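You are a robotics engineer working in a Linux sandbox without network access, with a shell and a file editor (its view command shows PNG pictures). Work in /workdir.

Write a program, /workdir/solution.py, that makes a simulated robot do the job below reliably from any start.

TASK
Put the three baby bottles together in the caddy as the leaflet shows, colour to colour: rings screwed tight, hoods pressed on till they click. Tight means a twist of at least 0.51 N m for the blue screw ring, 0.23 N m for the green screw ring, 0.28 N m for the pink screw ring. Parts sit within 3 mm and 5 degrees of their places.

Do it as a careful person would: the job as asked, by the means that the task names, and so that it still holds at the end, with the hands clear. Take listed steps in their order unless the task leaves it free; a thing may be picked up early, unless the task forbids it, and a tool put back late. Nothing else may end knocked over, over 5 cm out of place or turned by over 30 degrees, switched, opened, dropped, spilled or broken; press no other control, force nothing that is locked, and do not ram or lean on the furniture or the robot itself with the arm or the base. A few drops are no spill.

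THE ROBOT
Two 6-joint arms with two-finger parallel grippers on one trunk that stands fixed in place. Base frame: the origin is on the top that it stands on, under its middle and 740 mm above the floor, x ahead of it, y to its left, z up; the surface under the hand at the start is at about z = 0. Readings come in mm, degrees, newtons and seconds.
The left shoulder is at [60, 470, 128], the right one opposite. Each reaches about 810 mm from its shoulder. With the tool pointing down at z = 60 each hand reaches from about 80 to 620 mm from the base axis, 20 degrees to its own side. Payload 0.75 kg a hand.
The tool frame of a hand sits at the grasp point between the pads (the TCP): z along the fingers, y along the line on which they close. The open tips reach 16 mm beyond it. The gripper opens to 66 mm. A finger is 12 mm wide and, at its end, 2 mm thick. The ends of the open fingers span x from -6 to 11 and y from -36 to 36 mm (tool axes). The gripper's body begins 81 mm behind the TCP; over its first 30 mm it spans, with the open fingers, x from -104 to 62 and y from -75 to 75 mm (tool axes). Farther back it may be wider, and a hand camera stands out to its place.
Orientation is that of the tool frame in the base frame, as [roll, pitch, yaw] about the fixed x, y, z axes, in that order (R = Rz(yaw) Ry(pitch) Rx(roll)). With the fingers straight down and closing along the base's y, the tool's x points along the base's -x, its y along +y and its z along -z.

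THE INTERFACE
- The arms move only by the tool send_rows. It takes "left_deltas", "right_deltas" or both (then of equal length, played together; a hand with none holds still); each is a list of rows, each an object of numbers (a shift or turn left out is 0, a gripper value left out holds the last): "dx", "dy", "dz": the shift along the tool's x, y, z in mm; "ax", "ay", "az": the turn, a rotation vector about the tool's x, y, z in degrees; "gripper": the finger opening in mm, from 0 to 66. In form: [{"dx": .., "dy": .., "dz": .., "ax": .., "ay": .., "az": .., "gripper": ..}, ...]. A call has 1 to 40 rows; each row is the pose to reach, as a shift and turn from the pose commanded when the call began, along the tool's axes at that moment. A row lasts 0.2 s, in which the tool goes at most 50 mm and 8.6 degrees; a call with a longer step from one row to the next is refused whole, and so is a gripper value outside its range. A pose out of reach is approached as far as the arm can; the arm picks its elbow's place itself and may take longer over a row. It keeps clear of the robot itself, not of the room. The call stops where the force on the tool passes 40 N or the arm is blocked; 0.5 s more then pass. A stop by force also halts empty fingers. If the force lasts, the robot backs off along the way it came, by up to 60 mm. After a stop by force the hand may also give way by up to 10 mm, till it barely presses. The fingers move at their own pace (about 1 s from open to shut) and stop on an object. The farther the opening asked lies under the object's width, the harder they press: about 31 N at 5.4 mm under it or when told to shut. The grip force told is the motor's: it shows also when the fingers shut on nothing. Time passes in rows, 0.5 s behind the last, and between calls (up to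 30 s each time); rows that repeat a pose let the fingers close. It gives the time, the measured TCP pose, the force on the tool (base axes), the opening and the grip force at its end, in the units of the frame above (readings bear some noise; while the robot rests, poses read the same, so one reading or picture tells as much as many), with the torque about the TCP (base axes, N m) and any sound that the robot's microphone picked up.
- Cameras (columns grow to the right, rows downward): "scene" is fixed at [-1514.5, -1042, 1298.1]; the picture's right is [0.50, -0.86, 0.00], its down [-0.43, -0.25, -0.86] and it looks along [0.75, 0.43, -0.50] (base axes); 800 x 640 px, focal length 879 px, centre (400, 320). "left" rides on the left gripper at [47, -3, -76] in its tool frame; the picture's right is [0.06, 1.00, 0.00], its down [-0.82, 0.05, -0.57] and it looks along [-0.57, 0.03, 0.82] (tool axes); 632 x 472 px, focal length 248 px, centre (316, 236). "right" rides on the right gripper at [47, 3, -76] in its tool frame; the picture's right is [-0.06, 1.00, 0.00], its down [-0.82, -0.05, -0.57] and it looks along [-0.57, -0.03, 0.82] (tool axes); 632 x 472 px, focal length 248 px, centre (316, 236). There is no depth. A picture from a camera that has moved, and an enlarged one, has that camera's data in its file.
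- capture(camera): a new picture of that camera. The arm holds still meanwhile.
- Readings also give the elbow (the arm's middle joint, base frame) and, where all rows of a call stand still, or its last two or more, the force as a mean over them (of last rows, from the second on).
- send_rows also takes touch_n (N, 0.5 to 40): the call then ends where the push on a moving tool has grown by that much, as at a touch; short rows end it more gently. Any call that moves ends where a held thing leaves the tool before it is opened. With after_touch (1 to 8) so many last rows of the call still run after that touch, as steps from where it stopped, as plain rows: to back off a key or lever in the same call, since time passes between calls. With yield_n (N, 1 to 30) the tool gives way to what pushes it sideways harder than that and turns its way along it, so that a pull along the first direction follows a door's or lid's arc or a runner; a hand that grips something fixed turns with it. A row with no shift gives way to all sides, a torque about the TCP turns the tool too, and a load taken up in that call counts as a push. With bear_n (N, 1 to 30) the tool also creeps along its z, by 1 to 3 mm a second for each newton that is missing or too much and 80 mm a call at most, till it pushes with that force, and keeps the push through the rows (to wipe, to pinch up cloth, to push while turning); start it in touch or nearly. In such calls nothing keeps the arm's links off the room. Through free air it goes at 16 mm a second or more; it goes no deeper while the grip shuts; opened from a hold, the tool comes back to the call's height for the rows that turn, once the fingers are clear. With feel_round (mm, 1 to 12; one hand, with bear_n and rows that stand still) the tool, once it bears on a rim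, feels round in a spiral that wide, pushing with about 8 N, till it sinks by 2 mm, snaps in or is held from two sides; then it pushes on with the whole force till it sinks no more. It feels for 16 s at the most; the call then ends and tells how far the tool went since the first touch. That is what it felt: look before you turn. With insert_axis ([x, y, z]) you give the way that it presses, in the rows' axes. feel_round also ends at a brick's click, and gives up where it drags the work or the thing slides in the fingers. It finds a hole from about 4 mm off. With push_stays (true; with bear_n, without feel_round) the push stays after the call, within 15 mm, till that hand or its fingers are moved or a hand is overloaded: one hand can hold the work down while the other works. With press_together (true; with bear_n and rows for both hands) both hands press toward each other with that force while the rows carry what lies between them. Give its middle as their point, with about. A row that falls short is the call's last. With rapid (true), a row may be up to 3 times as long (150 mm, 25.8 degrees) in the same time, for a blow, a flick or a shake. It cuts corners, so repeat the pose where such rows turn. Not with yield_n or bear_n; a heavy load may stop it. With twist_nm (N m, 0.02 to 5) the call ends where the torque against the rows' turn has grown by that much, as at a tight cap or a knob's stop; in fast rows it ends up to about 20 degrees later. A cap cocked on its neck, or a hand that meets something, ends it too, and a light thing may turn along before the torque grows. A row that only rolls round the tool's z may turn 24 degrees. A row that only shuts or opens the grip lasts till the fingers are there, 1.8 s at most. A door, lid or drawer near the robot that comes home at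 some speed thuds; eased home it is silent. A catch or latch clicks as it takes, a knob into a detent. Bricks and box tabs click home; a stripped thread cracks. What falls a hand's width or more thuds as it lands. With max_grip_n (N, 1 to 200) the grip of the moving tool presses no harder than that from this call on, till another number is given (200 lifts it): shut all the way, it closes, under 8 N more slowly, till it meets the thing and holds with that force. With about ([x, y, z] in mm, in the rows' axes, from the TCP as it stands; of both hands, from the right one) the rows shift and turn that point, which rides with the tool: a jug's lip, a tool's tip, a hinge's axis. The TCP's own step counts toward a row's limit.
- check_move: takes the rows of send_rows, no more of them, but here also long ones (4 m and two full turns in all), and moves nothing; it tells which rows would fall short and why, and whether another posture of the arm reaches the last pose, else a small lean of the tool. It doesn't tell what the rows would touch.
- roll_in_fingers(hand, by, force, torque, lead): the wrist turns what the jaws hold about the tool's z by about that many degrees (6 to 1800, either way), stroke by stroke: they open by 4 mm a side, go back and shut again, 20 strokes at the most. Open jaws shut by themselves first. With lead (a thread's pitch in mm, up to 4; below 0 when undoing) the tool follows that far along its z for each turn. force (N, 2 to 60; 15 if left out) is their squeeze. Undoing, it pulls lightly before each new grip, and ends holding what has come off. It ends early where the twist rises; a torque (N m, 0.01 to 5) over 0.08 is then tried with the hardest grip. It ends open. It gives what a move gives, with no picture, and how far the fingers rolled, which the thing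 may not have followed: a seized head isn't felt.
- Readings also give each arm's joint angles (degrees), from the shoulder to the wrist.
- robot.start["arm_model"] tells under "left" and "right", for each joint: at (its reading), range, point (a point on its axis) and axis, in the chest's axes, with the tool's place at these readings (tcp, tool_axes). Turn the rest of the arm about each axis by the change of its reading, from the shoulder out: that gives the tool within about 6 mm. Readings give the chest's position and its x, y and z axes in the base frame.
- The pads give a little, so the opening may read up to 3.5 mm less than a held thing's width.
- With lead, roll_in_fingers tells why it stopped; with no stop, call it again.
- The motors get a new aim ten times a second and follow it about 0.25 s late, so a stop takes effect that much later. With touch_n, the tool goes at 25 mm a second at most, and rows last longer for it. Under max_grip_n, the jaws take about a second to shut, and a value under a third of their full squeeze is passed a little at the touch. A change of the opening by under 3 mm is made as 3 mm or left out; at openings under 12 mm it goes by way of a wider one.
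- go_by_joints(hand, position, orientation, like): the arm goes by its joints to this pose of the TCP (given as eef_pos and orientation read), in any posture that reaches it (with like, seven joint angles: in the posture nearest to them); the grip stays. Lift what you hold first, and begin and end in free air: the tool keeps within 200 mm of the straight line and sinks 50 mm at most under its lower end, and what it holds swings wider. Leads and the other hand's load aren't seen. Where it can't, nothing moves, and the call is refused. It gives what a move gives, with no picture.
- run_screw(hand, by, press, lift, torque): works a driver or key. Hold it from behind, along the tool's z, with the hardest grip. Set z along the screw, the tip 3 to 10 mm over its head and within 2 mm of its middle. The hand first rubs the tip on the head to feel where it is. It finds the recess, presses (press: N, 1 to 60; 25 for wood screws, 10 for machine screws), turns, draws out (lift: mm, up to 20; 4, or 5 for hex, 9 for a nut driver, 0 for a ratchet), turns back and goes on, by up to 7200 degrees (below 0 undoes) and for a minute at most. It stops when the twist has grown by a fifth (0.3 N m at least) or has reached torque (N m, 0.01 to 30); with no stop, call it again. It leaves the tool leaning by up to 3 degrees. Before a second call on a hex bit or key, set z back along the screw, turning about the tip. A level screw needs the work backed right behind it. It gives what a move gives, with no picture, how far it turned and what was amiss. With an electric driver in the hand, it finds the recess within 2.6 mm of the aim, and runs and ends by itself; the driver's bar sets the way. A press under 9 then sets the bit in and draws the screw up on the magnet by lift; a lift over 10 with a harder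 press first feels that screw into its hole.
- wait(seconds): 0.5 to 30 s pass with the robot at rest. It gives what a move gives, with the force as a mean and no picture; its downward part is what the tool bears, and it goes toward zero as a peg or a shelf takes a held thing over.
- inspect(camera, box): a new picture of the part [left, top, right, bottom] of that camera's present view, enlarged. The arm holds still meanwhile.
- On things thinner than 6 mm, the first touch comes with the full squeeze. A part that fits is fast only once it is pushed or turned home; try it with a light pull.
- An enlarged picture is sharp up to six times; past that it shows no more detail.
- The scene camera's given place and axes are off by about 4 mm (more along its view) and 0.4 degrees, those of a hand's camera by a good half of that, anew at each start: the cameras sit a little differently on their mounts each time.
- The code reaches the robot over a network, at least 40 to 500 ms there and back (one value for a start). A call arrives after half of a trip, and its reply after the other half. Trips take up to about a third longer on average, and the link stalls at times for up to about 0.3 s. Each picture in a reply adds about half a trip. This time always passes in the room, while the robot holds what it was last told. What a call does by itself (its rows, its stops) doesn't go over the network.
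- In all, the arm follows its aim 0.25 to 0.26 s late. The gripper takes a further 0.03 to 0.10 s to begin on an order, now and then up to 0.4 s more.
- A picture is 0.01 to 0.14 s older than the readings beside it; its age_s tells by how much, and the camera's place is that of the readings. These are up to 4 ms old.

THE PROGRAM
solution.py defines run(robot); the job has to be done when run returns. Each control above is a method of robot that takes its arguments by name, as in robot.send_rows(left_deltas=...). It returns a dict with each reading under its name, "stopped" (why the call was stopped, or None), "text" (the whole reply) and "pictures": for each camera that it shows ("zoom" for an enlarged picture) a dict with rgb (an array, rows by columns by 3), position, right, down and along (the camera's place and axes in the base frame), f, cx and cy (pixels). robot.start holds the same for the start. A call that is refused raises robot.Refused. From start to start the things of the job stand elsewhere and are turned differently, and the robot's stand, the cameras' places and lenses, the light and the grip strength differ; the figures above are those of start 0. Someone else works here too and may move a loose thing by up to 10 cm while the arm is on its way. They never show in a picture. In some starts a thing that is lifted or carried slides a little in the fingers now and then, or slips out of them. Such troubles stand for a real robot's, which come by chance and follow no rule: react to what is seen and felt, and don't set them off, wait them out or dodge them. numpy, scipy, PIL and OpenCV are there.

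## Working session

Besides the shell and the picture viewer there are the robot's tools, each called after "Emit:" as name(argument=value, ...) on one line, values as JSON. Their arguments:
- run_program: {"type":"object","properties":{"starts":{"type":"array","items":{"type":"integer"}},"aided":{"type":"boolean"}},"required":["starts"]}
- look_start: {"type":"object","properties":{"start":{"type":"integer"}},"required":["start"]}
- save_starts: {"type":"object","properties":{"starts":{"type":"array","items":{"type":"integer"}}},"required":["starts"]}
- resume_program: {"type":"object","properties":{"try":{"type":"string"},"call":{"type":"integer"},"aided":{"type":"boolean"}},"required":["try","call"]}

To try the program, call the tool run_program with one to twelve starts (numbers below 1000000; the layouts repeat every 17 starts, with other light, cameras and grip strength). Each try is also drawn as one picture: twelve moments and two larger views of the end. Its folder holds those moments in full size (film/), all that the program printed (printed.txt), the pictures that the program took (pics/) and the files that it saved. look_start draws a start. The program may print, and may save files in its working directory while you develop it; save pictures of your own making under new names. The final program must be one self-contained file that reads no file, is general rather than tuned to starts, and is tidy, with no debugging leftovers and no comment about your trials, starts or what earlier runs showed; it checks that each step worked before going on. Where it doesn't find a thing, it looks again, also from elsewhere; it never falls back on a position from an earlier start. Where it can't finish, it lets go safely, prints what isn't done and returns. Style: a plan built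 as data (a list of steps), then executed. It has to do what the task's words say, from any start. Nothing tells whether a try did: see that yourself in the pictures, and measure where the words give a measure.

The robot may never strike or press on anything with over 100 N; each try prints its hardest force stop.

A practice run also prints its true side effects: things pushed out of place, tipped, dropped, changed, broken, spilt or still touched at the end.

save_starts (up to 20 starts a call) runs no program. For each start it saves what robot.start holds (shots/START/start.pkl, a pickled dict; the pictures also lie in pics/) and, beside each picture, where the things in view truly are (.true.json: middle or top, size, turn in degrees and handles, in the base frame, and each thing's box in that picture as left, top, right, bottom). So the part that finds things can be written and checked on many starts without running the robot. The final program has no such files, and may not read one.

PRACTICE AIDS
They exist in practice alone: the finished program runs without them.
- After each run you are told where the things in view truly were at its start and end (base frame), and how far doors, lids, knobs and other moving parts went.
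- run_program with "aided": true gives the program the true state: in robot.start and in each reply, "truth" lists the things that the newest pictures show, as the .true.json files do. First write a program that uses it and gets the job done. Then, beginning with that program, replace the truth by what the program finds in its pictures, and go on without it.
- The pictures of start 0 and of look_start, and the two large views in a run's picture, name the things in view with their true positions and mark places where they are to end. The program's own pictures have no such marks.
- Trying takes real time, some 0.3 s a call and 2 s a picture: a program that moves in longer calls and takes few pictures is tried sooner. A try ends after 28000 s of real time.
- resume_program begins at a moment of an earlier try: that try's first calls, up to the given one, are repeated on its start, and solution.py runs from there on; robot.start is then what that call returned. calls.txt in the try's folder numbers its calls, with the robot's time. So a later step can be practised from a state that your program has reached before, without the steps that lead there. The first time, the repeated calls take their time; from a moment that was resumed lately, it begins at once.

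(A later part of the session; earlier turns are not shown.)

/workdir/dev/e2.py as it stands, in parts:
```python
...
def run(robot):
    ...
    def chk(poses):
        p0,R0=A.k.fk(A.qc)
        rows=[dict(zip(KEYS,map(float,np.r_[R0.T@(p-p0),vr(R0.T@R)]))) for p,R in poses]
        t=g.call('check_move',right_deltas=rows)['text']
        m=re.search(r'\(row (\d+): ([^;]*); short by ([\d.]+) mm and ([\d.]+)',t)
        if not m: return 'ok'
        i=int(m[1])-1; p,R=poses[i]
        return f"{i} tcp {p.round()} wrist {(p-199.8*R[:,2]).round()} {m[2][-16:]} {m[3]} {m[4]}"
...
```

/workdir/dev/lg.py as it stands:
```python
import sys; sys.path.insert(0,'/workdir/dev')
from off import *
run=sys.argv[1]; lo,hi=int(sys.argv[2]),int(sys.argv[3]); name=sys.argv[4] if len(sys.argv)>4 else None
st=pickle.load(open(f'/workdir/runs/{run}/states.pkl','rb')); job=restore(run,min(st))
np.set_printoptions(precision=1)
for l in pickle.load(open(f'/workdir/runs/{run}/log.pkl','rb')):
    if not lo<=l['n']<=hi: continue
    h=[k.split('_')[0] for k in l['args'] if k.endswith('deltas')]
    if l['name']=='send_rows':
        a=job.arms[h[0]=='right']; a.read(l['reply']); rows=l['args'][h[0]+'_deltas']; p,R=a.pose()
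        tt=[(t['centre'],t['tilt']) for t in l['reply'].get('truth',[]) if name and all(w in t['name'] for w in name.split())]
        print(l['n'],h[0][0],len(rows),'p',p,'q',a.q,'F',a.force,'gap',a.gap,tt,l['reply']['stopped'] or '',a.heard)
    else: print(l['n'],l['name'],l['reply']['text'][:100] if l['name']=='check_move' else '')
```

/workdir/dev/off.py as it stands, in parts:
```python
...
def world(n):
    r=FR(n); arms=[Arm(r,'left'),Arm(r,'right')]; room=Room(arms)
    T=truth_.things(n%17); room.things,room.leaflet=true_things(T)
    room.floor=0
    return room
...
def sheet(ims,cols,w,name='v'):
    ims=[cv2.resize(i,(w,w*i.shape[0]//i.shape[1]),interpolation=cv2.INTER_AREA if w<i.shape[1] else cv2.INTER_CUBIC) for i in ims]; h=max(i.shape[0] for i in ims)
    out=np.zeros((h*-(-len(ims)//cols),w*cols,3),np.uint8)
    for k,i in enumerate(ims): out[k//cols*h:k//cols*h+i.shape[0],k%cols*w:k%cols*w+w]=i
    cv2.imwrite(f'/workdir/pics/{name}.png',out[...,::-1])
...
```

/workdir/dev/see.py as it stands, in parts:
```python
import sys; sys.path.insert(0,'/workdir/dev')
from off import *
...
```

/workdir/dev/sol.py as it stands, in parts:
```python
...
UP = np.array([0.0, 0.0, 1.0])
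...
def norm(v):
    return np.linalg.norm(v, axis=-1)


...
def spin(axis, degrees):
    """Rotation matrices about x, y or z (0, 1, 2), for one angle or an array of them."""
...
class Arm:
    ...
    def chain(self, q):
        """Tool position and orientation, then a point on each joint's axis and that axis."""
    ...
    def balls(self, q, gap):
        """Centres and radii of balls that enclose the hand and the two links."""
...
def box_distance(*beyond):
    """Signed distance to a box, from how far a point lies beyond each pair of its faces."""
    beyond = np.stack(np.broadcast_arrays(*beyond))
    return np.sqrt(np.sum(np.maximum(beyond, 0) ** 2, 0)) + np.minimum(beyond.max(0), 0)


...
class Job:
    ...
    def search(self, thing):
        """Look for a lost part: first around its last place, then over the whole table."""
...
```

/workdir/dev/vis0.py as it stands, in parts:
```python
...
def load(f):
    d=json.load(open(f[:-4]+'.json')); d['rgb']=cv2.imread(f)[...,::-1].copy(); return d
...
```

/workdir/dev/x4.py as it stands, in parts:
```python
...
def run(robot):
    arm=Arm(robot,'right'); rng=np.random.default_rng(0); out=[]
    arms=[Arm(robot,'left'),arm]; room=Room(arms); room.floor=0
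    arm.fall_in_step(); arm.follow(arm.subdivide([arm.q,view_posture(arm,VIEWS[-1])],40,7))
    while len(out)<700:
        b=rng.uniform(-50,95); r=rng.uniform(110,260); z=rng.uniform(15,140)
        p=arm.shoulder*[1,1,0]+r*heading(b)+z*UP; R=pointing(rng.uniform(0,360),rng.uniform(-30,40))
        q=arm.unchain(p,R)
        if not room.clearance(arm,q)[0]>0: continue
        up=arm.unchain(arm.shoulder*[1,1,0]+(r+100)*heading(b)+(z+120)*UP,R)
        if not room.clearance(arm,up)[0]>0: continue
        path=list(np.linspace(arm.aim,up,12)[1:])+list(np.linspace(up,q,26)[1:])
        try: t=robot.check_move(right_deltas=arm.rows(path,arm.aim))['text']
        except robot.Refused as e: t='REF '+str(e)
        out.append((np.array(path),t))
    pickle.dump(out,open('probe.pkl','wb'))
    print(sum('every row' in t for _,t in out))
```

Emit:
run_program(starts=[0], aided=true)

```text
start 0: the program ran to its end; ended at 360 s after 702 calls; force stops 0; side effects: none; picture: runs/044_start0/film.png
truly, at the start (base frame, mm): bottle caddy middle [179.0, 64.0, 17.0], turned -94.0 degrees; blue baby bottle middle [404.0, -413.0, 53.0], turned -61.0 degrees; bottle teat middle [111.0, 308.0, 20.0], turned -172.0 degrees; green baby bottle middle [567.0, -233.0, 53.0], turned -55.0 degrees; bottle teat middle [437.0, 55.0, 20.0], turned -22.0 degrees; pink baby bottle middle [398.0, -95.0, 53.0], turned 84.0 degrees; bottle teat middle [416.0, 457.0, 20.0], turned 168.0 degrees; blue screw ring middle [321.0, 123.0, 8.0], turned -83.0 degrees; blue bottle hood middle [328.0, -192.0, 26.0], turned 133.0 degrees; green screw ring middle [330.0, 293.0, 8.0], turned 136.0 degrees; green bottle hood middle [241.0, -318.0, 26.0], turned 53.0 degrees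; pink screw ring middle [215.0, 333.0, 8.0], turned -87.0 degrees; pink bottle hood middle [88.0, -339.0, 26.0], turned -56.0 degrees; baby bottle leaflet middle [641.0, 96.0, 133.0], turned -94.0 degrees
truly, at the end (base frame, mm): bottle caddy middle [179.0, 64.0, 17.0], turned -94.0 degrees; blue baby bottle middle [404.0, -413.0, 53.0], turned -61.0 degrees; bottle teat middle [111.0, 308.0, 20.0], turned -172.0 degrees; green baby bottle middle [567.0, -233.0, 53.0], turned -55.0 degrees; bottle teat middle [437.0, 55.0, 20.0], turned -22.0 degrees; pink baby bottle middle [398.0, -95.0, 53.0], turned 84.0 degrees; bottle teat middle [416.0, 457.0, 20.0], turned 168.0 degrees; blue screw ring middle [321.0, 123.0, 8.0], turned -83.0 degrees; blue bottle hood middle [328.0, -192.0, 26.0], turned 133.0 degrees; green screw ring middle [330.0, 293.0, 8.0], turned 136.0 degrees; green bottle hood middle [241.0, -318.0, 26.0], turned 53.0 degrees; pink screw ring middle [215.0, 333.0, 8.0], turned -87.0 degrees; pink bottle hood middle [88.0, -339.0, 26.0], turned -56.0 degrees; baby bottle leaflet middle [641.0, 96.0, 133.0], turned -94.0 degrees
603
```

```bash
cd /workdir; python3 - <<'E'
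import sys,re,collections; sys.path.insert(0,'/workdir/dev')
from off import *
O=pickle.load(open('runs/044_start0/probe.pkl','rb')); arm=world(0).arms[1]
bad=[(p,t) for p,t in O if 'every row' not in t]
print(collections.Counter(re.sub(r'[\d.]+','#',t)[:200] for p,t in bad).most_common(8))
for p,t in bad[:3]: print(t)
rows=[]
for p,t in bad:
    m=re.search(r'row (\d+)',t)
    if not m: continue
    i=int(m.group(1))-1; q=p[i]; P,R,pts,_=arm.chain(q)
    rows.append((q[2],i,q,P-arm.shoulder,pts[3]-arm.shoulder,t[:0]))
for r in sorted(rows,key=lambda r:r[0])[:100]: print(*r[1:])
good=np.array([p[-1] for p,t in O if 'every row' in t]); print(np.sort(good[:,2])[-60:])
E
```

```text
[("right hand would fall short: row # (row #: the arm would meet the robot's body; short by # mm and # degrees; no clear posture reaches the last pose from here; it does with the tool turned by [-#, #, #", 9), ("right hand would fall short: row #, #, # (row #: the arm would meet the robot's body; short by # mm and # degrees; no clear posture reaches the last pose from here)", 9), ("right hand would fall short: row #, #, #, # (row #: the arm would meet the robot's body; short by # mm and # degrees; no clear posture reaches the last pose from here; it does with the tool turned by ", 9), ("right hand would fall short: row #, #, #, # (row #: the arm would meet the robot's body; short by # mm and # degrees; no clear posture reaches the last pose from here)", 8), ("right hand would fall short: row #, #, # (row #: the arm would meet the robot's body; short by # mm and # degrees; no clear posture reaches the last pose from here; it does with the tool turned by [-#", 8), ("right hand would fall short: row #, #, #, #, # (row #: the arm would meet the robot's body; short by # mm and # degrees; no clear posture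 reaches the last pose from here)", 7), ("right hand would fall short: row #, # (row #: the arm would meet the robot's body; short by # mm and # degrees; no clear posture reaches the last pose from here; it does with the tool turned by [-#, #", 7), ("right hand would fall short: row #, # (row #: the arm would meet the robot's body; short by # mm and # degrees; no clear posture reaches the last pose from here; it does with the tool turned by [#, #,", 5)]
right hand would fall short: row 35, 36 (row 35: the arm would meet the robot's body; short by 9.0 mm and 0.0 degrees; no clear posture reaches the last pose from here; it does with the tool turned by [8.0, 12.0, 3.0] degrees about the base axes)
right hand would fall short: row 36 (row 36: the arm would meet the robot's body; short by 8.0 mm and 0.0 degrees; no clear posture reaches the last pose from here; it does with the tool turned by [-6.0, 13.0, 2.0] degrees about the base axes)
right hand would fall short: row 35, 36 (row 35: the arm would meet the robot's body; short by 4.0 mm and 0.0 degrees; no clear posture reaches the last pose from here; it does with the tool turned by [2.0, 14.0, 6.0] degrees about the base axes)
14 [ -66.1  -17.4  112.    24.7  102.1 -122.8] [ 159.7 -159.2  106.6] [ 107.7 -243.2  280.2] 
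9 [ -67.8  -16.1  114.8   32.5   97.8 -104.6] [ 181.1 -162.1   98.7] [ 102.2 -250.5  259.5] 
11 [ -66.1  -17.   122.9   25.4   77.7 -101.3] [ 178.2 -195.1   41. ] [ 104.6 -235.7  222.2] 
18 [-66.  -26.3 125.   28.5  76.1 -82.4] [ 181.6 -180.6   74.5] [  88.1 -198.3  250.1] 
25 [-65.9 -27.4 138.   25.   72.3  78.8] [ 151.8 -142.1    5.4] [  79.9 -178.6  188.2] 
31 [-22.1 -13.8 140.5  10.1  79.8  17.3] [142.2 -20.6 -49.9] [210.2 -85.3 126.4] 
31 [ -66.1  -29.   140.9   34.5   75.5 -107.8] [ 169.8 -113.2   13. ] [  74.9 -169.2  179.7] 
33 [  11.1  -14.4  141.4   21.5   81.8 -149.1] [118.6  97.  -39.3] [218.7  42.9 125. ] 
27 [-23.1 -21.1 141.9  14.5  79.5  31.2] [147.2  -9.4 -34.2] [188.7 -80.7 147.7] 
28 [ 16.6 -16.3 142.   10.8  76.6  21.4] [126.4  75.8 -52.4] [207.6  62.1 129.6] 
30 [ 57.9 -18.4 142.1 -17.1  80.3 149.5] [120.7  83.4 -38.3] [112.3 179.  136.9] 
34 [ 57.4  -4.  142.4 -11.4  75.1 166.8] [102.2  89.  -85. ] [128.2 200.1  79. ] 
30 [ 41.6 -23.3 142.6   8.9  78.7  23.1] [ 82.2 113.5 -35.9] [147.8 131.4 152. ] 
33 [ 22.4  -7.7 143.1 -11.   73.8 164.9] [138.2  17.3 -80.3] [212.2  87.3  91.6] 
32 [ 19.3 -18.1 143.4  11.2  74.2  25.1] [123.2  82.9 -54.9] [196.5  68.8 130.4] 
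33 [ -30.1   -1.5  144.1   25.7   71.6 -155.6] [159.6   2.8 -90.5] [ 202.5 -117.2   63.4] 
35 [ 24.8 -28.4 144.2   6.6  80.2  20.4] [104.3  73.  -29.3] [163.3  75.5 161.5] 
35 [  57.7  -19.   144.5   11.3   76.2 -156.8] [ 38.4 131.4 -53.6] [108.6 171.5 129.1] 
33 [ 66.8 -16.4 144.5 -21.5  76.2 145.9] [118.5  95.7 -52. ] [ 82.4 191.7 119.5] 
34 [ -0.6 -29.6 144.7   6.   76.7  24.5] [135.1  18.7 -31.7] [175.4  -2.  162.9] 
35 [ 58.6 -24.1 144.9 -12.8  75.2 145.8] [108.2  94.7 -43.4] [ 98.9 161.9 144.6] 
33 [ 12.6 -26.5 145.3 -16.8  82.2 -34.8] [124.7 -30.7 -28.5] [178.1  39.9 150.7] 
31 [ 10.4 -13.1 145.5  14.2  69.3  25.3] [131.   70.4 -78. ] [208.1  38.1 103.5] 
28 [ -41.5  -16.1  145.5   21.9   72.2 -143.5] [152.5 -40.2 -60.8] [ 154.2 -136.2  114.3] 
31 [ -49.4  -31.9  145.6    9.9   77.7 -141.8] [109.3 -75.7 -27.6] [ 108.6 -126.5  165.6] 
32 [  67.4  -13.7  145.6    8.2   72.3 -165.7] [ 24.7 129.8 -75.7] [ 80.7 193.9 105. ] 
35 [  23.9   -7.3  146.    10.6   67.  -164.6] [109.4  85.4 -98.3] [200.3  88.8  79.6] 
35 [ 38.  -31.  146.2 -12.8  78.7 -39.4] [122.9  40.7 -29.4] [132.4 103.4 160.1] 
33 [ -1.3 -23.  146.4 -12.9  68.3 -41.3] [148.9 -45.  -57.5] [188.   -4.3 134.2] 
29 [ 18.3 -20.4 146.5  17.6  69.4  40.7] [120.6  99.4 -60.1] [184.1  60.7 125.4] 
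35 [-24.7 -19.  146.6 -13.4  63.3 137.2] [ 129.6 -105.2  -72.1] [178.5 -82.  120.2] 
35 [ -49.7  -33.8  146.6    9.2   76.5 -138.4] [106.3 -77.2 -28.7] [ 103.1 -121.4  166.1] 
33 [  -6.5  -31.8  146.6    8.3   74.8 -142.6] [134.5  12.6 -34.9] [163.8 -18.8 160.2] 
32 [-38.3 -36.8 147.    4.2  72.3  57.3] [119.4 -76.5 -26.6] [117.4 -92.8 172.5] 
32 [ 60.5 -27.5 147.1 -11.6  67.9 -51.7] [106.6 113.1 -49.4] [ 86.1 152.4 145.5] 
33 [ 43.9 -27.4 147.3 -10.3  68.4 134.4] [129.3  78.2 -51. ] [126.1 121.3 144. ] 
33 [ 44.8 -36.2 147.3  -5.8  74.  133.8] [108.3  80.  -28.9] [107.  106.1 169.1] 
34 [-46.3  -9.2 147.6  22.1  58.7  38. ] [ 157.7  -71.9 -101.2] [ 145.2 -151.9   81.5] 
32 [  12.1   -7.4  147.8   27.6   61.6 -144.5] [131.6 111.6 -98.5] [206.8  44.4  74. ] 
32 [ 44.8 -21.2 148.   21.   70.1  42.8] [ 49.8 144.1 -59.6] [133.  131.9 121.7] 
34 [ 65.  -28.8 148.   16.2  72.   49.8] [  8.7 144.3 -44.3] [ 71.7 153.8 145.1] 
32 [  50.2  -31.7  148.1   12.7   70.5 -123.1] [ 57.7 134.1 -40.9] [103.7 124.5 153.3] 
30 [ 25.9 -31.4 148.1   3.5  71.   21.5] [117.2  69.6 -45.6] [146.2  71.1 152.1] 
31 [ 38.8 -20.8 148.4   5.2  66.5  16.1] [ 97.6  99.7 -74.6] [145.7 117.  118.6] 
33 [-31.6 -20.  148.5   8.8  59.   41.1] [152.7 -63.3 -80.9] [160.2 -98.6 115.6] 
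35 [ 30.8 -18.4 148.8 -15.1  58.4 130.2] [163.   45.4 -84. ] [163.4  97.3 109. ] 
32 [  -7.8  -11.3  148.8   20.3   61.3 -146. ] [152.6  40.4 -97.3] [200.4 -27.4  84.4] 
33 [ -24.4  -17.6  149.1   19.4   62.6 -136.7] [159.9  -7.8 -80.9] [173.6 -78.9 105.3] 
28 [  23.1  -30.4  149.3    4.9   66.2 -140.3] [127.1  71.4 -54.4] [149.1  63.7 144. ] 
34 [ 45.9 -33.7 149.4  -0.2  64.2  69. ] [107.5 110.  -47.2] [107.  110.2 152.6] 
34 [ 10.7 -27.8 149.5  23.4  69.3  57.5] [121.8  98.8 -47.3] [165.1  31.2 135.7] 
31 [ 25.2 -38.8 149.5   0.5  69.9  37. ] [122.9  59.8 -34.9] [125.7  59.2 164.9] 
32 [  -2.   -28.3  149.6   11.9   65.7 -126.5] [145.5  32.3 -58.5] [166.4  -5.9 136.5] 
35 [-18.8 -40.7 149.9  11.   71.  -92.7] [137.8  -8.8 -28.9] [125.6 -42.9 167.6] 
32 [ -2.3 -16.4 149.9 -21.3  57.9 130.7] [155.8 -67.9 -89.4] [189.8  -7.6  98.1] 
35 [ 62.8 -22.2 150.    9.2  60.6  39.9] [ 44.3 147.2 -79.6] [ 81.7 159.2 116.3] 
30 [  55.4  -36.5  150.3   -0.1   66.1 -131.7] [ 82.3 118.6 -44.5] [ 81.8 118.5 155.3] 
35 [ -9.7 -34.6 150.4   5.2  63.9 -87.6] [150.8  -9.4 -48.8] [146.8 -25.2 150.3] 
34 [-28.7 -26.9 150.5   1.1  57.1  49. ] [145.7 -76.3 -71.4] [146.5 -80.4 128.4] 
29 [-17.  -20.6 150.6 -23.9  59.3 -57.3] [ 129.9 -112.6  -76.9] [172.3 -52.8 109. ] 
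34 [  25.1  -22.9  150.6   25.2   64.6 -126. ] [ 97.6 130.4 -65.5] [159.   74.5 116.2] 
35 [ 58.2 -32.2 150.7   3.1  61.7  84.4] [ 72.7 135.7 -57.1] [ 81.3 131.2 142.5] 
33 [  17.9  -24.7  150.7    6.5   60.9 -143.4] [134.9  64.4 -76.2] [163.2  52.7 121.2] 
35 [   5.9  -44.1  151.    -6.1   69.2 -122.8] [136.2  -5.8 -28.7] [120.5  12.4 169.7] 
35 [ 43.3 -22.2 151.3   4.6  52.8  60.3] [114.  124.6 -88.2] [127.3 119.8 111.1] 
31 [ 49.9 -25.1 151.3  16.3  61.1  57.6] [ 57.6 144.7 -72.7] [108.9 129.1 119.7] 
31 [-40.9 -24.  151.4  -2.8  52.   73.1] [ 126.  -119.3  -83.3] [ 129.1 -111.9  116.3] 
34 [-60.3 -17.9 151.4  12.6  51.8  56.5] [ 112.1 -127.5  -99. ] [  90.4 -158.3   97.2] 
34 [ 49.1 -18.8 151.5 -21.9  56.6 124.7] [149.5  77.5 -88.3] [118.  136.4 100. ] 
32 [-40.  -26.4 151.5  -2.6  58.1 146.7] [ 113.4 -105.2  -76.4] [ 126.8 -106.3  122.9] 
32 [-21.1 -25.  151.7  -0.7  53.7 124.6] [154.4 -61.7 -82. ] [156.4 -60.3 117.8] 
35 [   3.8  -25.2  151.9   -0.7   53.1 -101.7] [166.9   9.  -82.6] [166.3  11.  117.2] 
34 [-17.2 -46.6 151.9   1.7  72.4 143.7] [116.4 -30.1 -29.5] [107.2 -33.2 170.1] 
33 [ 66.3 -31.9 152.2  -4.   63.5 -42. ] [ 66.9 121.5 -64. ] [ 60.7 138.3 134.9] 
32 [-39.8 -21.5 152.5   4.3  49.3 -96.7] [ 138.5 -100.8  -95.4] [ 131.8 -110.   104. ] 
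27 [-66.  -26.2 152.6  52.2  38.4 -87.6] [ 188.5 -182.7  -36.4] [  66.  -148.4  117.6] 
32 [ 54.4 -21.9 152.8  -8.5  46.8  73.1] [121.8 133.  -94.5] [ 99.  138.4 104. ] 
35 [ -3.3 -27.1 153.1  19.2  54.6 -97.8] [165.2  44.1 -74.7] [159.   -9.1 117.8] 
34 [ 25.8 -20.5 153.3 -14.   49.4 106.6] [165.8  39.4 -98.2] [154.   74.5  98.2] 
34 [ 72.9 -36.1 153.5   0.9  65.8  13.2] [ 34.3 121.5 -60.2] [ 40.4 131.7 139.2] 
34 [-24.7 -25.9 153.8   3.7  49.9 126.3] [156.1 -60.8 -87.9] [144.8 -66.5 111.5] 
32 [ 30.5 -23.3 154.1 -18.5  48.2  92.2] [171.7  46.3 -91.1] [140.5  82.8 102.9] 
33 [ -2.7 -19.1 154.4  11.1  25.3 157.5] [237.1   5.2 -97.6] [168.8  -8.   89.7] 
35 [  5.  -27.2 154.5  23.7  51.  -92.2] [162.1  77.  -77.2] [153.7  13.6 112.1] 
30 [ -3.9 -26.9 154.8  18.9  50.1 -88.6] [168.7  38.3 -83.2] [153.8 -10.4 110. ] 
34 [  3.9 -26.8 155.6 -21.5  47.5 -95.7] [174.5 -42.1 -84.7] [151.5  10.4 106.7] 
33 [-19.8 -29.4 156.1   0.5  55.   12.6] [131.3 -45.8 -88.4] [136.4 -49.1 111.3] 
32 [ 61.8 -28.7 156.2  27.7  51.6 -96.2] [ 11.8 175.8 -76.2] [ 69.2 129.  109.3] 
34 [ 58.  -38.7 156.4   3.4  59.  -41.9] [ 63.9 121.  -67.1] [ 66.1 105.6 132.1] 
33 [ -31.3  -18.   157.3   40.    45.2 -114.1] [ 191.5   -9.8 -101.4] [136.2 -82.8  76.2] 
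35 [-14.2 -47.4 159.1 -11.7  56.7  44.6] [127.3 -67.  -56.3] [ 95.4 -24.1 136.2] 
34 [-42.5 -28.  159.1   0.4  51.1   7.8] [  96.4  -86.9 -104.2] [101.6 -93.2  95.5] 
32 [  -8.5  -29.6  159.2  -36.3   31.2 -114.5] [202.2 -92.3 -74.1] [133.5 -20.   99.1] 
35 [ 40.7 -22.4 161.3 -45.8  42.1 -70.8] [188.   34.9 -98.9] [104.7  90.   74.1] 
33 [-15.6 -35.6 164.8 -43.1  37.2  82.4] [ 145.1 -126.4  -80. ] [102.3 -28.7  88.9] 
33 [ 27.5 -36.  164.9 -32.2  32.8  62.4] [185.3  31.1 -87.1] [93.6 48.6 89.6] 
34 [ 71.5 -40.3 164.9 -42.   48.6  92.3] [140.6 104.2 -70.1] [31.2 93.2 96.7] 
[151.6 151.7 151.7 151.7 151.7 151.7 151.8 152.  152.2 152.2 152.6 152.6 152.6 152.7 152.8 152.8 153.  153.2 153.2 153.2 153.4 153.5 153.7 153.8 153.8 153.9 154.  154.3
 154.3 154.4 154.4 154.5 154.8 154.9 155.2 155.4 155.5 155.7 156.1 156.6 156.7 156.8 156.8 157.  157.2 157.2 157.2 157.9 158.3 158.6 158.7 158.7 158.8 159.1 159.7 160.2
 161.4 161.7 161.9 165.5]
```

```bash
cd /workdir; cat > dev/t15.py <<'E'
import sys,re,collections; sys.path.insert(0,'/workdir/dev')
from off import *
O=pickle.load(open('runs/044_start0/probe.pkl','rb')); arm=world(0).arms[1]
B=[];G=[]
for p,t in O:
    if 'every row' in t: G.append(p[-1]); continue
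    m=re.search(r'row (\d+)',t); i=int(m.group(1))-1
    if p[i][0]>-65: B.append(p[i]); G.append(p[i-1])
B=np.array(B);G=np.array(G)
def d(q,r,top,extra=None):
    c,rad=arm.balls(q,66); c=c[:,:-10]; rad=rad[:-10]
    D=box_distance(norm(c[...,:2]-arm.shoulder[:2])-r,c[...,2]-top)-rad
    return D.min(1),D.argmin(1)
for top in (150,175,200,230):
    b,bi=d(B,62,top); g,_=d(G,62,top)
    print(top,np.percentile(b,[0,10,50,90,95,100]),'good lost at max',(g<b.max()).mean(), collections.Counter(bi).most_common(5))
b,bi=d(B,62,175)
P,R=arm.chain(B)[:2]
S=np.einsum('ni,nij->nj',arm.shoulder-P,R)
for i in np.argsort(-b)[:30]: print(b[i].round(),bi[i],S[i],B[i])
E
python3 dev/t15.py
```

```text
150 [ 6.2 17.3 32.6 47.7 50.5 53.3] good lost at max 0.37518037518037517 [(np.int64(26), 16), (np.int64(25), 12), (np.int64(19), 9), (np.int64(22), 8), (np.int64(29), 8)]
175 [ 0.4 14.9 31.  45.8 48.9 53.3] good lost at max 0.4069264069264069 [(np.int64(26), 16), (np.int64(25), 13), (np.int64(29), 11), (np.int64(22), 9), (np.int64(36), 9)]
200 [-14.1  10.1  30.6  45.8  48.9  53.3] good lost at max 0.43434343434343436 [(np.int64(26), 16), (np.int64(25), 13), (np.int64(29), 10), (np.int64(22), 9), (np.int64(36), 9)]
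230 [-22.7   5.8  28.6  45.8  48.9  53.3] good lost at max 0.45021645021645024 [(np.int64(42), 15), (np.int64(26), 14), (np.int64(25), 12), (np.int64(36), 9), (np.int64(22), 8)]
53.0 13 [127. -83.  11.] [-22.1 -13.8 140.5  10.1  79.8  17.3]
53.0 7 [-97.2 151.1 -37.2] [ -30.1   -1.5  144.1   25.7   71.6 -155.6]
53.0 26 [  84.2 -166.7  -73.5] [-46.3  -9.2 147.6  22.1  58.7  38. ]
52.0 17 [124.1 -95.2  -1.6] [ 16.6 -16.3 142.   10.8  76.6  21.4]
49.0 26 [ 107.3 -135.8  -62.6] [-31.6 -20.  148.5   8.8  59.   41.1]
49.0 25 [-71.3 170.5 -73. ] [  12.1   -7.4  147.8   27.6   61.6 -144.5]
48.0 22 [ -88.9 -150.6  -49.9] [-24.7 -19.  146.6 -13.4  63.3 137.2]
48.0 19 [ 118.6 -104.3  -11.6] [ 19.3 -18.1 143.4  11.2  74.2  25.1]
47.0 7 [-70.3 141.6   0.9] [  11.1  -14.4  141.4   21.5   81.8 -149.1]
46.0 19 [ 118.1 -115.1  -31.7] [ 10.4 -13.1 145.5  14.2  69.3  25.3]
45.0 36 [-138.8  -79.3   -6.9] [ 57.4  -4.  142.4 -11.4  75.1 166.8]
44.0 25 [-91.1 147.5 -65.8] [  -7.8  -11.3  148.8   20.3   61.3 -146. ]
43.0 18 [ -82.3 -127.3    1.2] [ 57.9 -18.4 142.1 -17.1  80.3 149.5]
43.0 25 [-67.5 151.4 -32.7] [ -41.5  -16.1  145.5   21.9   72.2 -143.5]
42.0 36 [-111.7   95.2   -9.1] [  57.7  -19.   144.5   11.3   76.2 -156.8]
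42.0 19 [115.2 -87.5   3.4] [ 41.6 -23.3 142.6   8.9  78.7  23.1]
42.0 18 [ -67.9 -144.5  -20. ] [ 66.8 -16.4 144.5 -21.5  76.2 145.9]
41.0 36 [-137.6  -82.2  -11.8] [ 22.4  -7.7 143.1 -11.   73.8 164.9]
41.0 22 [ -66.9 -162.6  -69. ] [ 30.8 -18.4 148.8 -15.1  58.4 130.2]
41.0 26 [  77.3 -156.9 -104.1] [ 54.4 -21.9 152.8  -8.5  46.8  73.1]
41.0 19 [  89.4 -122.2    2.7] [-23.1 -21.1 141.9  14.5  79.5  31.2]
40.0 26 [ 105.7 -127.2  -69.3] [-28.7 -26.9 150.5   1.1  57.1  49. ]
40.0 29 [ 84.4 138.4 -35.2] [ -1.3 -23.  146.4 -12.9  68.3 -41.3]
39.0 22 [-106.4 -124.5  -94.8] [-24.7 -25.9 153.8   3.7  49.9 126.3]
39.0 19 [ 101.1 -126.6  -60.8] [ 62.8 -22.2 150.    9.2  60.6  39.9]
39.0 26 [  71.  -147.1  -36.7] [ 18.3 -20.4 146.5  17.6  69.4  40.7]
38.0 38 [140.7 -60.3 -40. ] [ 38.8 -20.8 148.4   5.2  66.5  16.1]
38.0 22 [ -48.3 -168.7  -77.8] [ -2.3 -16.4 149.9 -21.3  57.9 130.7]
37.0 18 [ -89.1 -120.1  -14. ] [ 58.6 -24.1 144.9 -12.8  75.2 145.8]
37.0 26 [  57.9 -165.   -89.8] [-60.3 -17.9 151.4  12.6  51.8  56.5]
```

```bash
cd /workdir; cat >> dev/t15.py <<'E'
print('----')
from scipy.optimize import differential_evolution as de
def loc(q):
    P,R=arm.chain(q)[:2]; return P,R
def dist(q,x):
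    x0,x1,y,z0,z1,top,lo=x
    P,R=loc(q); hs=np.linspace(lo,top,12); pts=arm.shoulder*[1,1,0]+hs[:,None]*UP
    S=np.einsum('nki,nij->nkj',pts[None]-P[:,None],R)
    return box_distance(abs(S[...,0]-(x0+x1)/2)-(x1-x0)/2,abs(S[...,1])-y,abs(S[...,2]-(z0+z1)/2)-(z1-z0)/2).min(1)
def cost(x):
    b,g=dist(B,x),dist(G,x); t=np.percentile(b,97); return (g<t).mean()+0.002*np.std(b)
r=de(cost,[(-130,-40),(20,100),(30,100),(-220,-100),(-90,16),(100,260),(0,128)],seed=0,maxiter=60,popsize=12,tol=1e-4); print(r.x,r.fun)
for x in (r.x,[-104,62,75,-200,-81,175,0],[-104,62,75,-200,16,175,0],[-104,62,75,-200,16,128,0]):
    b,g=dist(B,x),dist(G,x); print(x,np.percentile(b,[0,10,50,90,97,100]),np.percentile(g,[0,1,5,10]),(g<b.max()).mean())
E
python3 dev/t15.py | sed -n '/----/,$p'
```

```text
----
[ -40.8   42.3   70.7 -106.5  -41.6  100.1   67. ] 0.2720000459619541
[ -40.8   42.3   70.7 -106.5  -41.6  100.1   67. ] [ 63.2  74.8  86.7  99.2 102.4 159.5] [68.3 74.6 82.  88. ] 0.7200577200577201
[-104, 62, 75, -200, -81, 175, 0] [ -0.3  35.2  71.3  90.1  95.5 101. ] [ 4.8 20.6 43.3 55.5] 0.46464646464646464
[-104, 62, 75, -200, 16, 175, 0] [-7.1 24.2 63.9 87.7 94.9 96.3] [-11.8  12.7  31.4  42.6] 0.4704184704184704
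[-104, 62, 75, -200, 16, 128, 0] [-4.9 31.4 63.8 87.7 94.9 96.3] [-1.9 12.9 35.7 48.9] 0.44877344877344877
```

```bash
cd /workdir; cat > dev/t16.py <<'E'
import sys,re,collections; sys.path.insert(0,'/workdir/dev')
from off import *
import matplotlib; matplotlib.use('Agg'); import matplotlib.pyplot as plt
E
python3 -c "import matplotlib" ; cat > dev/t16.py <<'E'
import sys,re,collections; sys.path.insert(0,'/workdir/dev')
from off import *
O=pickle.load(open('runs/044_start0/probe.pkl','rb')); arm=world(0).arms[1]
B=[];G=[]
for p,t in O:
    if 'every row' in t: G.append(p[-1]); continue
    m=re.search(r'row (\d+)',t); i=int(m.group(1))-1
    if p[i][0]>-65: B.append(p[i]); G.append(p[i-1])
B=np.array(B);G=np.array(G)
def feats(q):
    P,R,pts,_=arm.chain(q); W=pts[:,3]; R1=spin(2,q[:,0]); loc=lambda v:np.einsum('ni,nij->nj',v-arm.shoulder,R1)
    y=np.einsum('ni,nij->nj',R[:,:,1],R1); yaw=np.degrees(np.arctan2(y[:,1],y[:,0]))%180
    return dict(J1=q[:,0],J2=q[:,1],J3=q[:,2],J4=q[:,3],J5=q[:,4],J6=q[:,5]%180,yaw=yaw,r=norm((P-arm.shoulder)[:,:2]),z=P[:,2],wr=norm(W-arm.shoulder),br=norm((P-90*R[:,:,2]-arm.shoulder)[:,:2]),bz=(P-90*R[:,:,2])[:,2])
fb,fg=feats(B),feats(G); ims=[]
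for a,b in (('J6','J3'),('yaw','br'),('br','bz'),('J4','J6'),('J3','J5'),('J1','br')):
    im=np.full((400,400,3),255,np.uint8); lo=[min(fg[k].min(),fb[k].min()) for k in(a,b)]; hi=[max(fg[k].max(),fb[k].max()) for k in(a,b)]
    for f,c in((fg,(0,160,0)),(fb,(255,0,0))):
        for x,y in zip(f[a],f[b]): cv2.circle(im,(int(10+380*(x-lo[0])/(hi[0]-lo[0])),int(390-380*(y-lo[1])/(hi[1]-lo[1]))),2,c,-1)
    cv2.putText(im,f'{a} {lo[0]:.0f}..{hi[0]:.0f} / {b} {lo[1]:.0f}..{hi[1]:.0f}',(5,15),0,.5,(0,0,0)); ims.append(im)
sheet(ims,3,400)
E
python3 dev/t16.py
```

```text
Traceback (most recent call last):
  File "<string>", line 1, in <module>
    import matplotlib
ModuleNotFoundError: No module named 'matplotlib'
```

View /workdir/pics/v.png

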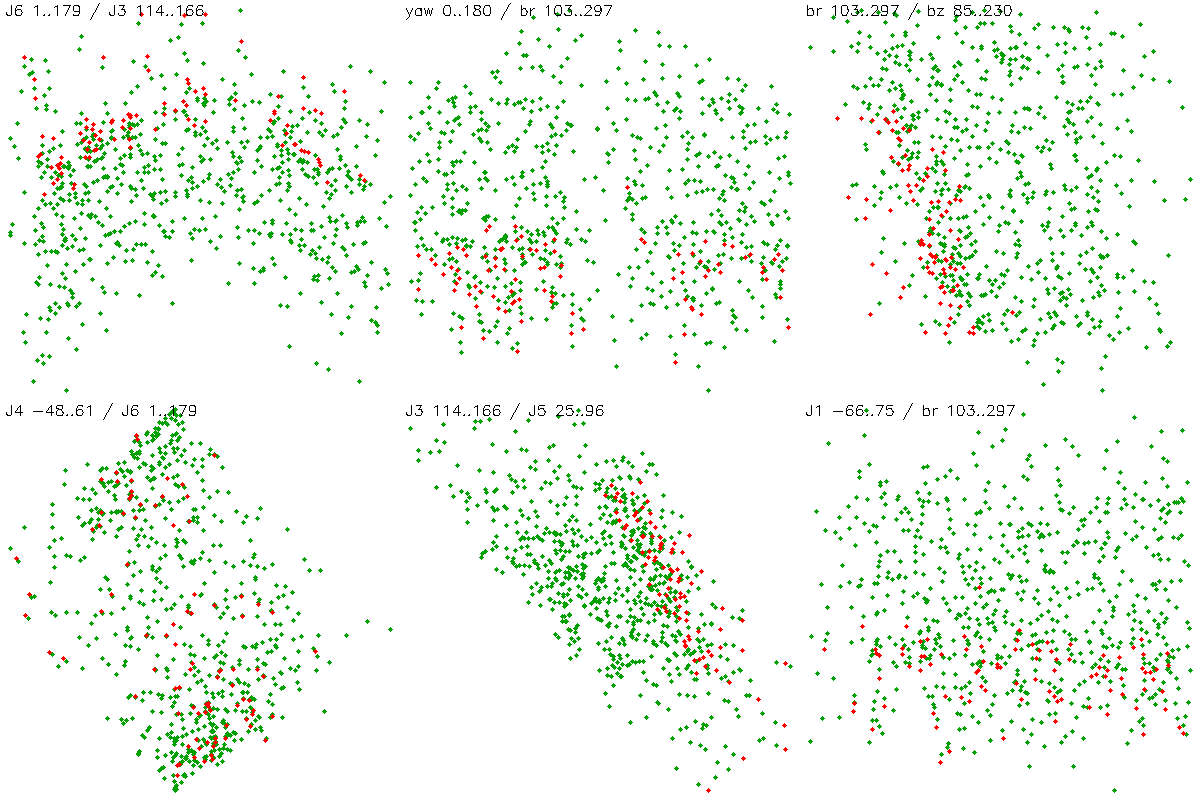

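```bash
cd /workdir; cat >> dev/t16.py <<'E'
for d in (30,50,70,90,110,130,150):
  for top in (60,100,128,160):
    def f(q):
        P,R=arm.chain(q)[:2]; c=P-d*R[:,:,2]; return np.hypot(norm((c-arm.shoulder)[:,:2]),np.maximum(c[:,2]-top,0))
    b,g=f(B),f(G); print(d,top,np.percentile(b,[10,50,90,97,100]),round((g<np.percentile(b,97)).mean(),2),round((g<b.max()).mean(),2))
E
python3 dev/t16.py
```

```text
30 60 [149.4 162.3 175.  181.9 226.8] 0.31 0.66
30 100 [138.  156.6 174.8 181.9 226.8] 0.36 0.72
30 128 [136.5 156.6 174.8 181.9 226.8] 0.37 0.73
30 160 [136.5 156.6 174.8 181.9 226.8] 0.38 0.73
50 60 [157.1 169.4 176.5 180.2 220.6] 0.22 0.56
50 100 [144.2 162.1 173.  179.8 220. ] 0.33 0.63
50 128 [139.  160.2 173.  179.8 220. ] 0.35 0.66
50 160 [137.6 159.9 173.  179.8 220. ] 0.37 0.68
70 60 [166.  176.4 185.7 192.2 216.1] 0.26 0.48
70 100 [150.9 165.5 175.7 181.5 213.1] 0.31 0.55
70 128 [142.9 162.6 174.2 181.5 213.1] 0.36 0.59
70 160 [140.4 162.6 174.2 181.5 213.1] 0.38 0.61
90 60 [171.5 185.9 197.  205.2 213.4] 0.31 0.38
90 100 [153.6 170.9 184.2 187.6 206.8] 0.29 0.47
90 128 [147.  165.2 179.4 185.  206.3] 0.35 0.51
90 160 [141.5 163.8 178.4 185.  206.3] 0.39 0.54
110 60 [180.2 197.  212.  219.4 221.9] 0.32 0.35
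110 100 [158.5 179.4 193.2 200.9 202.7] 0.35 0.37
110 128 [150.2 169.4 188.1 193.4 199.5] 0.38 0.44
110 160 [142.  165.7 182.1 190.1 199.5] 0.41 0.48
130 60 [189.7 210.5 226.7 235.4 237.9] 0.36 0.39
130 100 [169.3 188.2 205.5 213.6 217.5] 0.38 0.41
130 128 [152.5 177.  196.8 202.3 207.1] 0.4 0.43
130 160 [143.5 168.1 190.9 197.8 202.1] 0.44 0.47
150 60 [198.6 224.2 243.5 252.  254.5] 0.4 0.43
150 100 [176.1 199.5 218.8 228.6 233.1] 0.42 0.46
150 128 [163.5 185.6 210.1 215.2 221.2] 0.43 0.48
150 160 [146.8 174.2 198.7 209.1 211.4] 0.48 0.49
```

```bash
cd /workdir; sed -n 59,111p runs/043_start108/printed.txt | cut -c1-220; python3 dev/lg.py 043_start108 180 206 "teat" | cut -c1-200
```

```text
== 5 put ['teat', 'green'] n=168 real 899
  [171] fit teat locate sup 1.00 seen 1.00 d [ 0.4  0.2 -0.1] -> [ 95.5 305.7  19.4] tilt 0.1 | [97.0, 305.0, 20.0] yaw -95.0 tilt 0
  [174] fit teat locate sup 0.95 seen 1.00 d [ 0.4  0.2 -0.2] -> [ 95.9 305.9  19.3] tilt 0.1 | [97.0, 305.0, 20.0] yaw -95.0 tilt 0
  [179] picked teat left lean 10 gap 18.1 | [98.0, 305.0, 55.0] yaw -95.0 tilt 0
  [182] fit teat see_load sup 0.87 seen 0.69 d [-0.9 -0.4  0.6] -> [176.4  15.6 184.1] tilt 0.4 | [177.0, 15.0, 185.0] yaw -75.0 tilt 0
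  [182] load [176.4  15.6 184.1] tilt 0.4 gap 18.1
  [182] fit bottle locate sup 0.58 seen 0.96 d [ 0.2 -0.3 -0. ] -> [194.2  26.9  62.8] tilt 0.1 | [194.0, 26.0, 63.0] yaw -94.0 tilt 0
  [186] down 3 at [194.5  27.1 115. ] F [ 0.4 -3.1  7.3] | [197.0, 26.0, 135.0] yaw -75.0 tilt 1
  [187] down 2 at [194.9  26.5 113.7] F [  6.3 -14.6   6.6] | [197.0, 25.0, 134.0] yaw -75.0 tilt 5
  [189] placed teat at [194.3  27.  132.5] | [195.0, 26.0, 134.0] yaw -76.0 tilt 10
  [192] fit teat locate sup 0.62 seen 1.00 d [0.9 0.6 0. ] -> [195.2  27.5 132.5] tilt 0.0 | [195.0, 26.0, 134.0] yaw -76.0 tilt 10
  [192] fit teat check_top sup 0.80 seen 0.97 d [ 0.5 -0.6  1.2] -> [195.7  27.  133.7] tilt 9.1 | [195.0, 26.0, 134.0] yaw -76.0 tilt 10
  [195] fit teat locate sup 0.76 seen 1.00 d [-1.6  1.  -0. ] -> [193.3  28.5 132.5] tilt 0.2 | [195.0, 26.0, 134.0] yaw -76.0 tilt 10
  [195] fit teat check_top sup 0.82 seen 1.00 d [ 0.4 -0.9  2.2] -> [194.   27.7 134.7] tilt 7.9 | [195.0, 26.0, 134.0] yaw -76.0 tilt 10
  [198] fit teat locate sup 0.60 seen 0.81 d [-1.3 -2.1  0.1] -> [192.2  26.3 132.6] tilt 0.1 | [195.0, 26.0, 134.0] yaw -76.0 tilt 10
  [198] fit teat check_top sup 0.87 seen 0.96 d [ 0.6 -0.9  0.3] -> [192.9  25.6 132.8] tilt 6.8 | [195.0, 26.0, 134.0] yaw -76.0 tilt 10
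TROUBLE 198 the teat does not sit in its place
TROUBLE 205 the left hand cannot reach there
TROUBLE 212 the left hand cannot reach there
TROUBLE 219 the left hand cannot reach there
TROUBLE the left hand cannot reach there
Traceback (most recent call last):
  File "solution.py", line 1711, in run
    try: getattr(job,action)(*args); break
         ~~~~~~~~~~~~~~~~~~~^^^^^^^
  File "solution.py", line 1456, in put
    self.fetch(kind, stack)
    ~~~~~~~~~~^^^^^^^^^^^^^
  File "solution.py", line 1465, in fetch
    self.find_lost()
    ~~~~~~~~~~~~~~^^
  File "solution.py", line 1309, in find_lost
    self.search(thing)
    ~~~~~~~~~~~^^^^^^^
  File "solution.py", line 1299, in search
    self.go(arm, view_posture(arm, view))
    ~~~~~~~^^^^^^^^^^^^^^^^^^^^^^^^^^^^^^
  File "solution.py", line 1223, in go
    self.room.travel(arm, posture)
    ~~~~~~~~~~~~~~~~^^^^^^^^^^^^^^
  File "solution.py", line 554, in travel
    return arm.follow(path[:-1])
           ~~~~~~~~~~^^^^^^^^^^^
  File "solution.py", line 375, in follow
    self.bear(path, **options)
    ~~~~~~~~~^^^^^^^^^^^^^^^^^
  File "solution.py", line 1657, in w
    r=f(s,*a,**k); x=show(s,r,*a,**k)
  File "solution.py", line 369, in bear
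    raise Trouble(f"the {self.name} hand cannot reach there")
<run_path>.Trouble: the left hand cannot reach there
............................................................................................................................................................................................................................
RESULT 5 calls 219 real 964 ['5@198 teat does not sit in its place', '5@205 left hand cannot reach there', '5@212 left hand cannot reach there', '5@219 left hand cannot reach there']
180 check_move every row is in reach
181 l 15 p [175.1  15.7 191. ] q [ 70.8  20.   69.9  12.5  86.9 -76.6] F [-3.5 13.2 -5.7] gap 18.1 [([178.0, 15.0, 185.0], 0), ([432.0, 434.0, 20.0], 0), ([115.0, 45.0, 133.0], 0)]  
182 capture 
183 l 4 p [195.1  27.  159.7] q [ 68.   19.2  77.1  12.5  80.6 -79.9] F [  7.2 -18.5   3.2] gap 18.1 [([198.0, 26.0, 154.0], 1), ([432.0, 434.0, 20.0], 0), ([115.0, 45.0, 133.0], 0)]  
184 l 2 p [193.1  25.7 150.3] q [ 68.4  19.4  78.5  12.3  78.7 -80.2] F [ 1.8 -3.   5.9] gap 18.1 [([196.0, 24.0, 144.0], 1), ([432.0, 434.0, 20.0], 0), ([115.0, 45.0, 133.0], 0)]  
185 l 2 p [193.8  26.8 148.9] q [ 68.2  19.5  78.8  12.4  78.7 -80.2] F [ 0.7 -2.9  4.4] gap 18.1 [([196.0, 26.0, 143.0], 1), ([432.0, 434.0, 20.0], 0), ([115.0, 45.0, 133.0], 0)]  
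186 l 4 p [194.6  26.9 141.2] q [ 68.1  20.   79.4  12.5  77.9 -80.3] F [ 0.4 -3.1  7.3] gap 18.1 [([197.0, 26.0, 135.0], 1), ([432.0, 434.0, 20.0], 0), ([115.0, 45.0, 133.0], 0)]  
187 l 3 p [194.8  26.6 139.9] q [ 68.1  19.8  80.   12.5  77.  -80.7] F [  6.3 -14.6   6.6] gap 18.1 [([197.0, 25.0, 134.0], 5), ([432.0, 434.0, 20.0], 0), ([115.0, 45.0, 133.0], 0)]  
188 l 1 p [194.6  26.8 139.8] q [ 68.2  19.7  80.1  12.5  77.  -80.8] F [ 3.1 -7.8  1.4] gap 65.9 [([195.0, 26.0, 134.0], 10), ([432.0, 434.0, 20.0], 0), ([115.0, 45.0, 133.0], 0)]  
189 l 5 p [202.1  32.6 184.7] q [ 67.   18.6  73.3  12.4  85.5 -80.3] F [-0.8  0.4 -8.2] gap 65.9 [([195.0, 26.0, 134.0], 10), ([432.0, 434.0, 20.0], 0), ([115.0, 45.0, 133.0], 0)]  
190 check_move every row is in reach
191 l 4 p [264.   69.8 162.1] q [ 53.2  18.4  79.8  23.2  82.8 -96.2] F [ 10.6 -14.1   3.2] gap 65.9 [([195.0, 26.0, 134.0], 10), ([432.0, 434.0, 20.0], 0), ([115.0, 45.0, 133.0], 0)]  
192 capture 
193 check_move every row is in reach
194 l 12 p [178.  110.5 160.7] q [ 69.   -7.3 113.4   7.3  53.1  -9.8] F [  6.  -12.1   3.6] gap 65.9 [([195.0, 26.0, 134.0], 10), ([432.0, 434.0, 20.0], 0), ([115.0, 45.0, 133.0], 0)]  
195 capture 
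196 check_move every row is in reach
197 l 17 p [275.3  17.1 161.7] q [  57.6   41.6   40.9   19.1  108.7 -125.8] F [-14.7  22.1  -7.7] gap 65.9 [([195.0, 26.0, 134.0], 10), ([432.0, 434.0, 20.0], 0), ([115.0, 45.0, 133.0], 0)]  
198 capture 
199 l 2 p [276.2  17.3 161.6] q [  57.6   41.6   40.9   19.   108.6 -125.8] F [ 3.  -4.6  2. ] gap 65.9 [([195.0, 26.0, 134.0], 10), ([432.0, 434.0, 20.0], 0), ([115.0, 45.0, 133.0], 0)]  
200 l 1 p [276.1  17.3 161.7] q [  57.6   41.6   40.9   19.   108.6 -125.7] F [ 1.6 -4.5  0.9] gap 65.9 [([195.0, 26.0, 134.0], 10), ([432.0, 434.0, 20.0], 0), ([115.0, 45.0, 133.0], 0)]  
201 check_move every row is in reach
202 check_move every row is in reach
203 check_move every row is in reach
204 check_move every row is in reach
205 check_move every row is in reach
206 l 2 p [276.1  17.3 161.8] q [  57.6   41.6   40.9   19.   108.7 -125.7] F [-4.1  5.2 -3.2] gap 65.9 [([195.0, 26.0, 134.0], 10), ([432.0, 434.0, 20.0], 0), ([115.0, 45.0, 133.0], 0)]  
```

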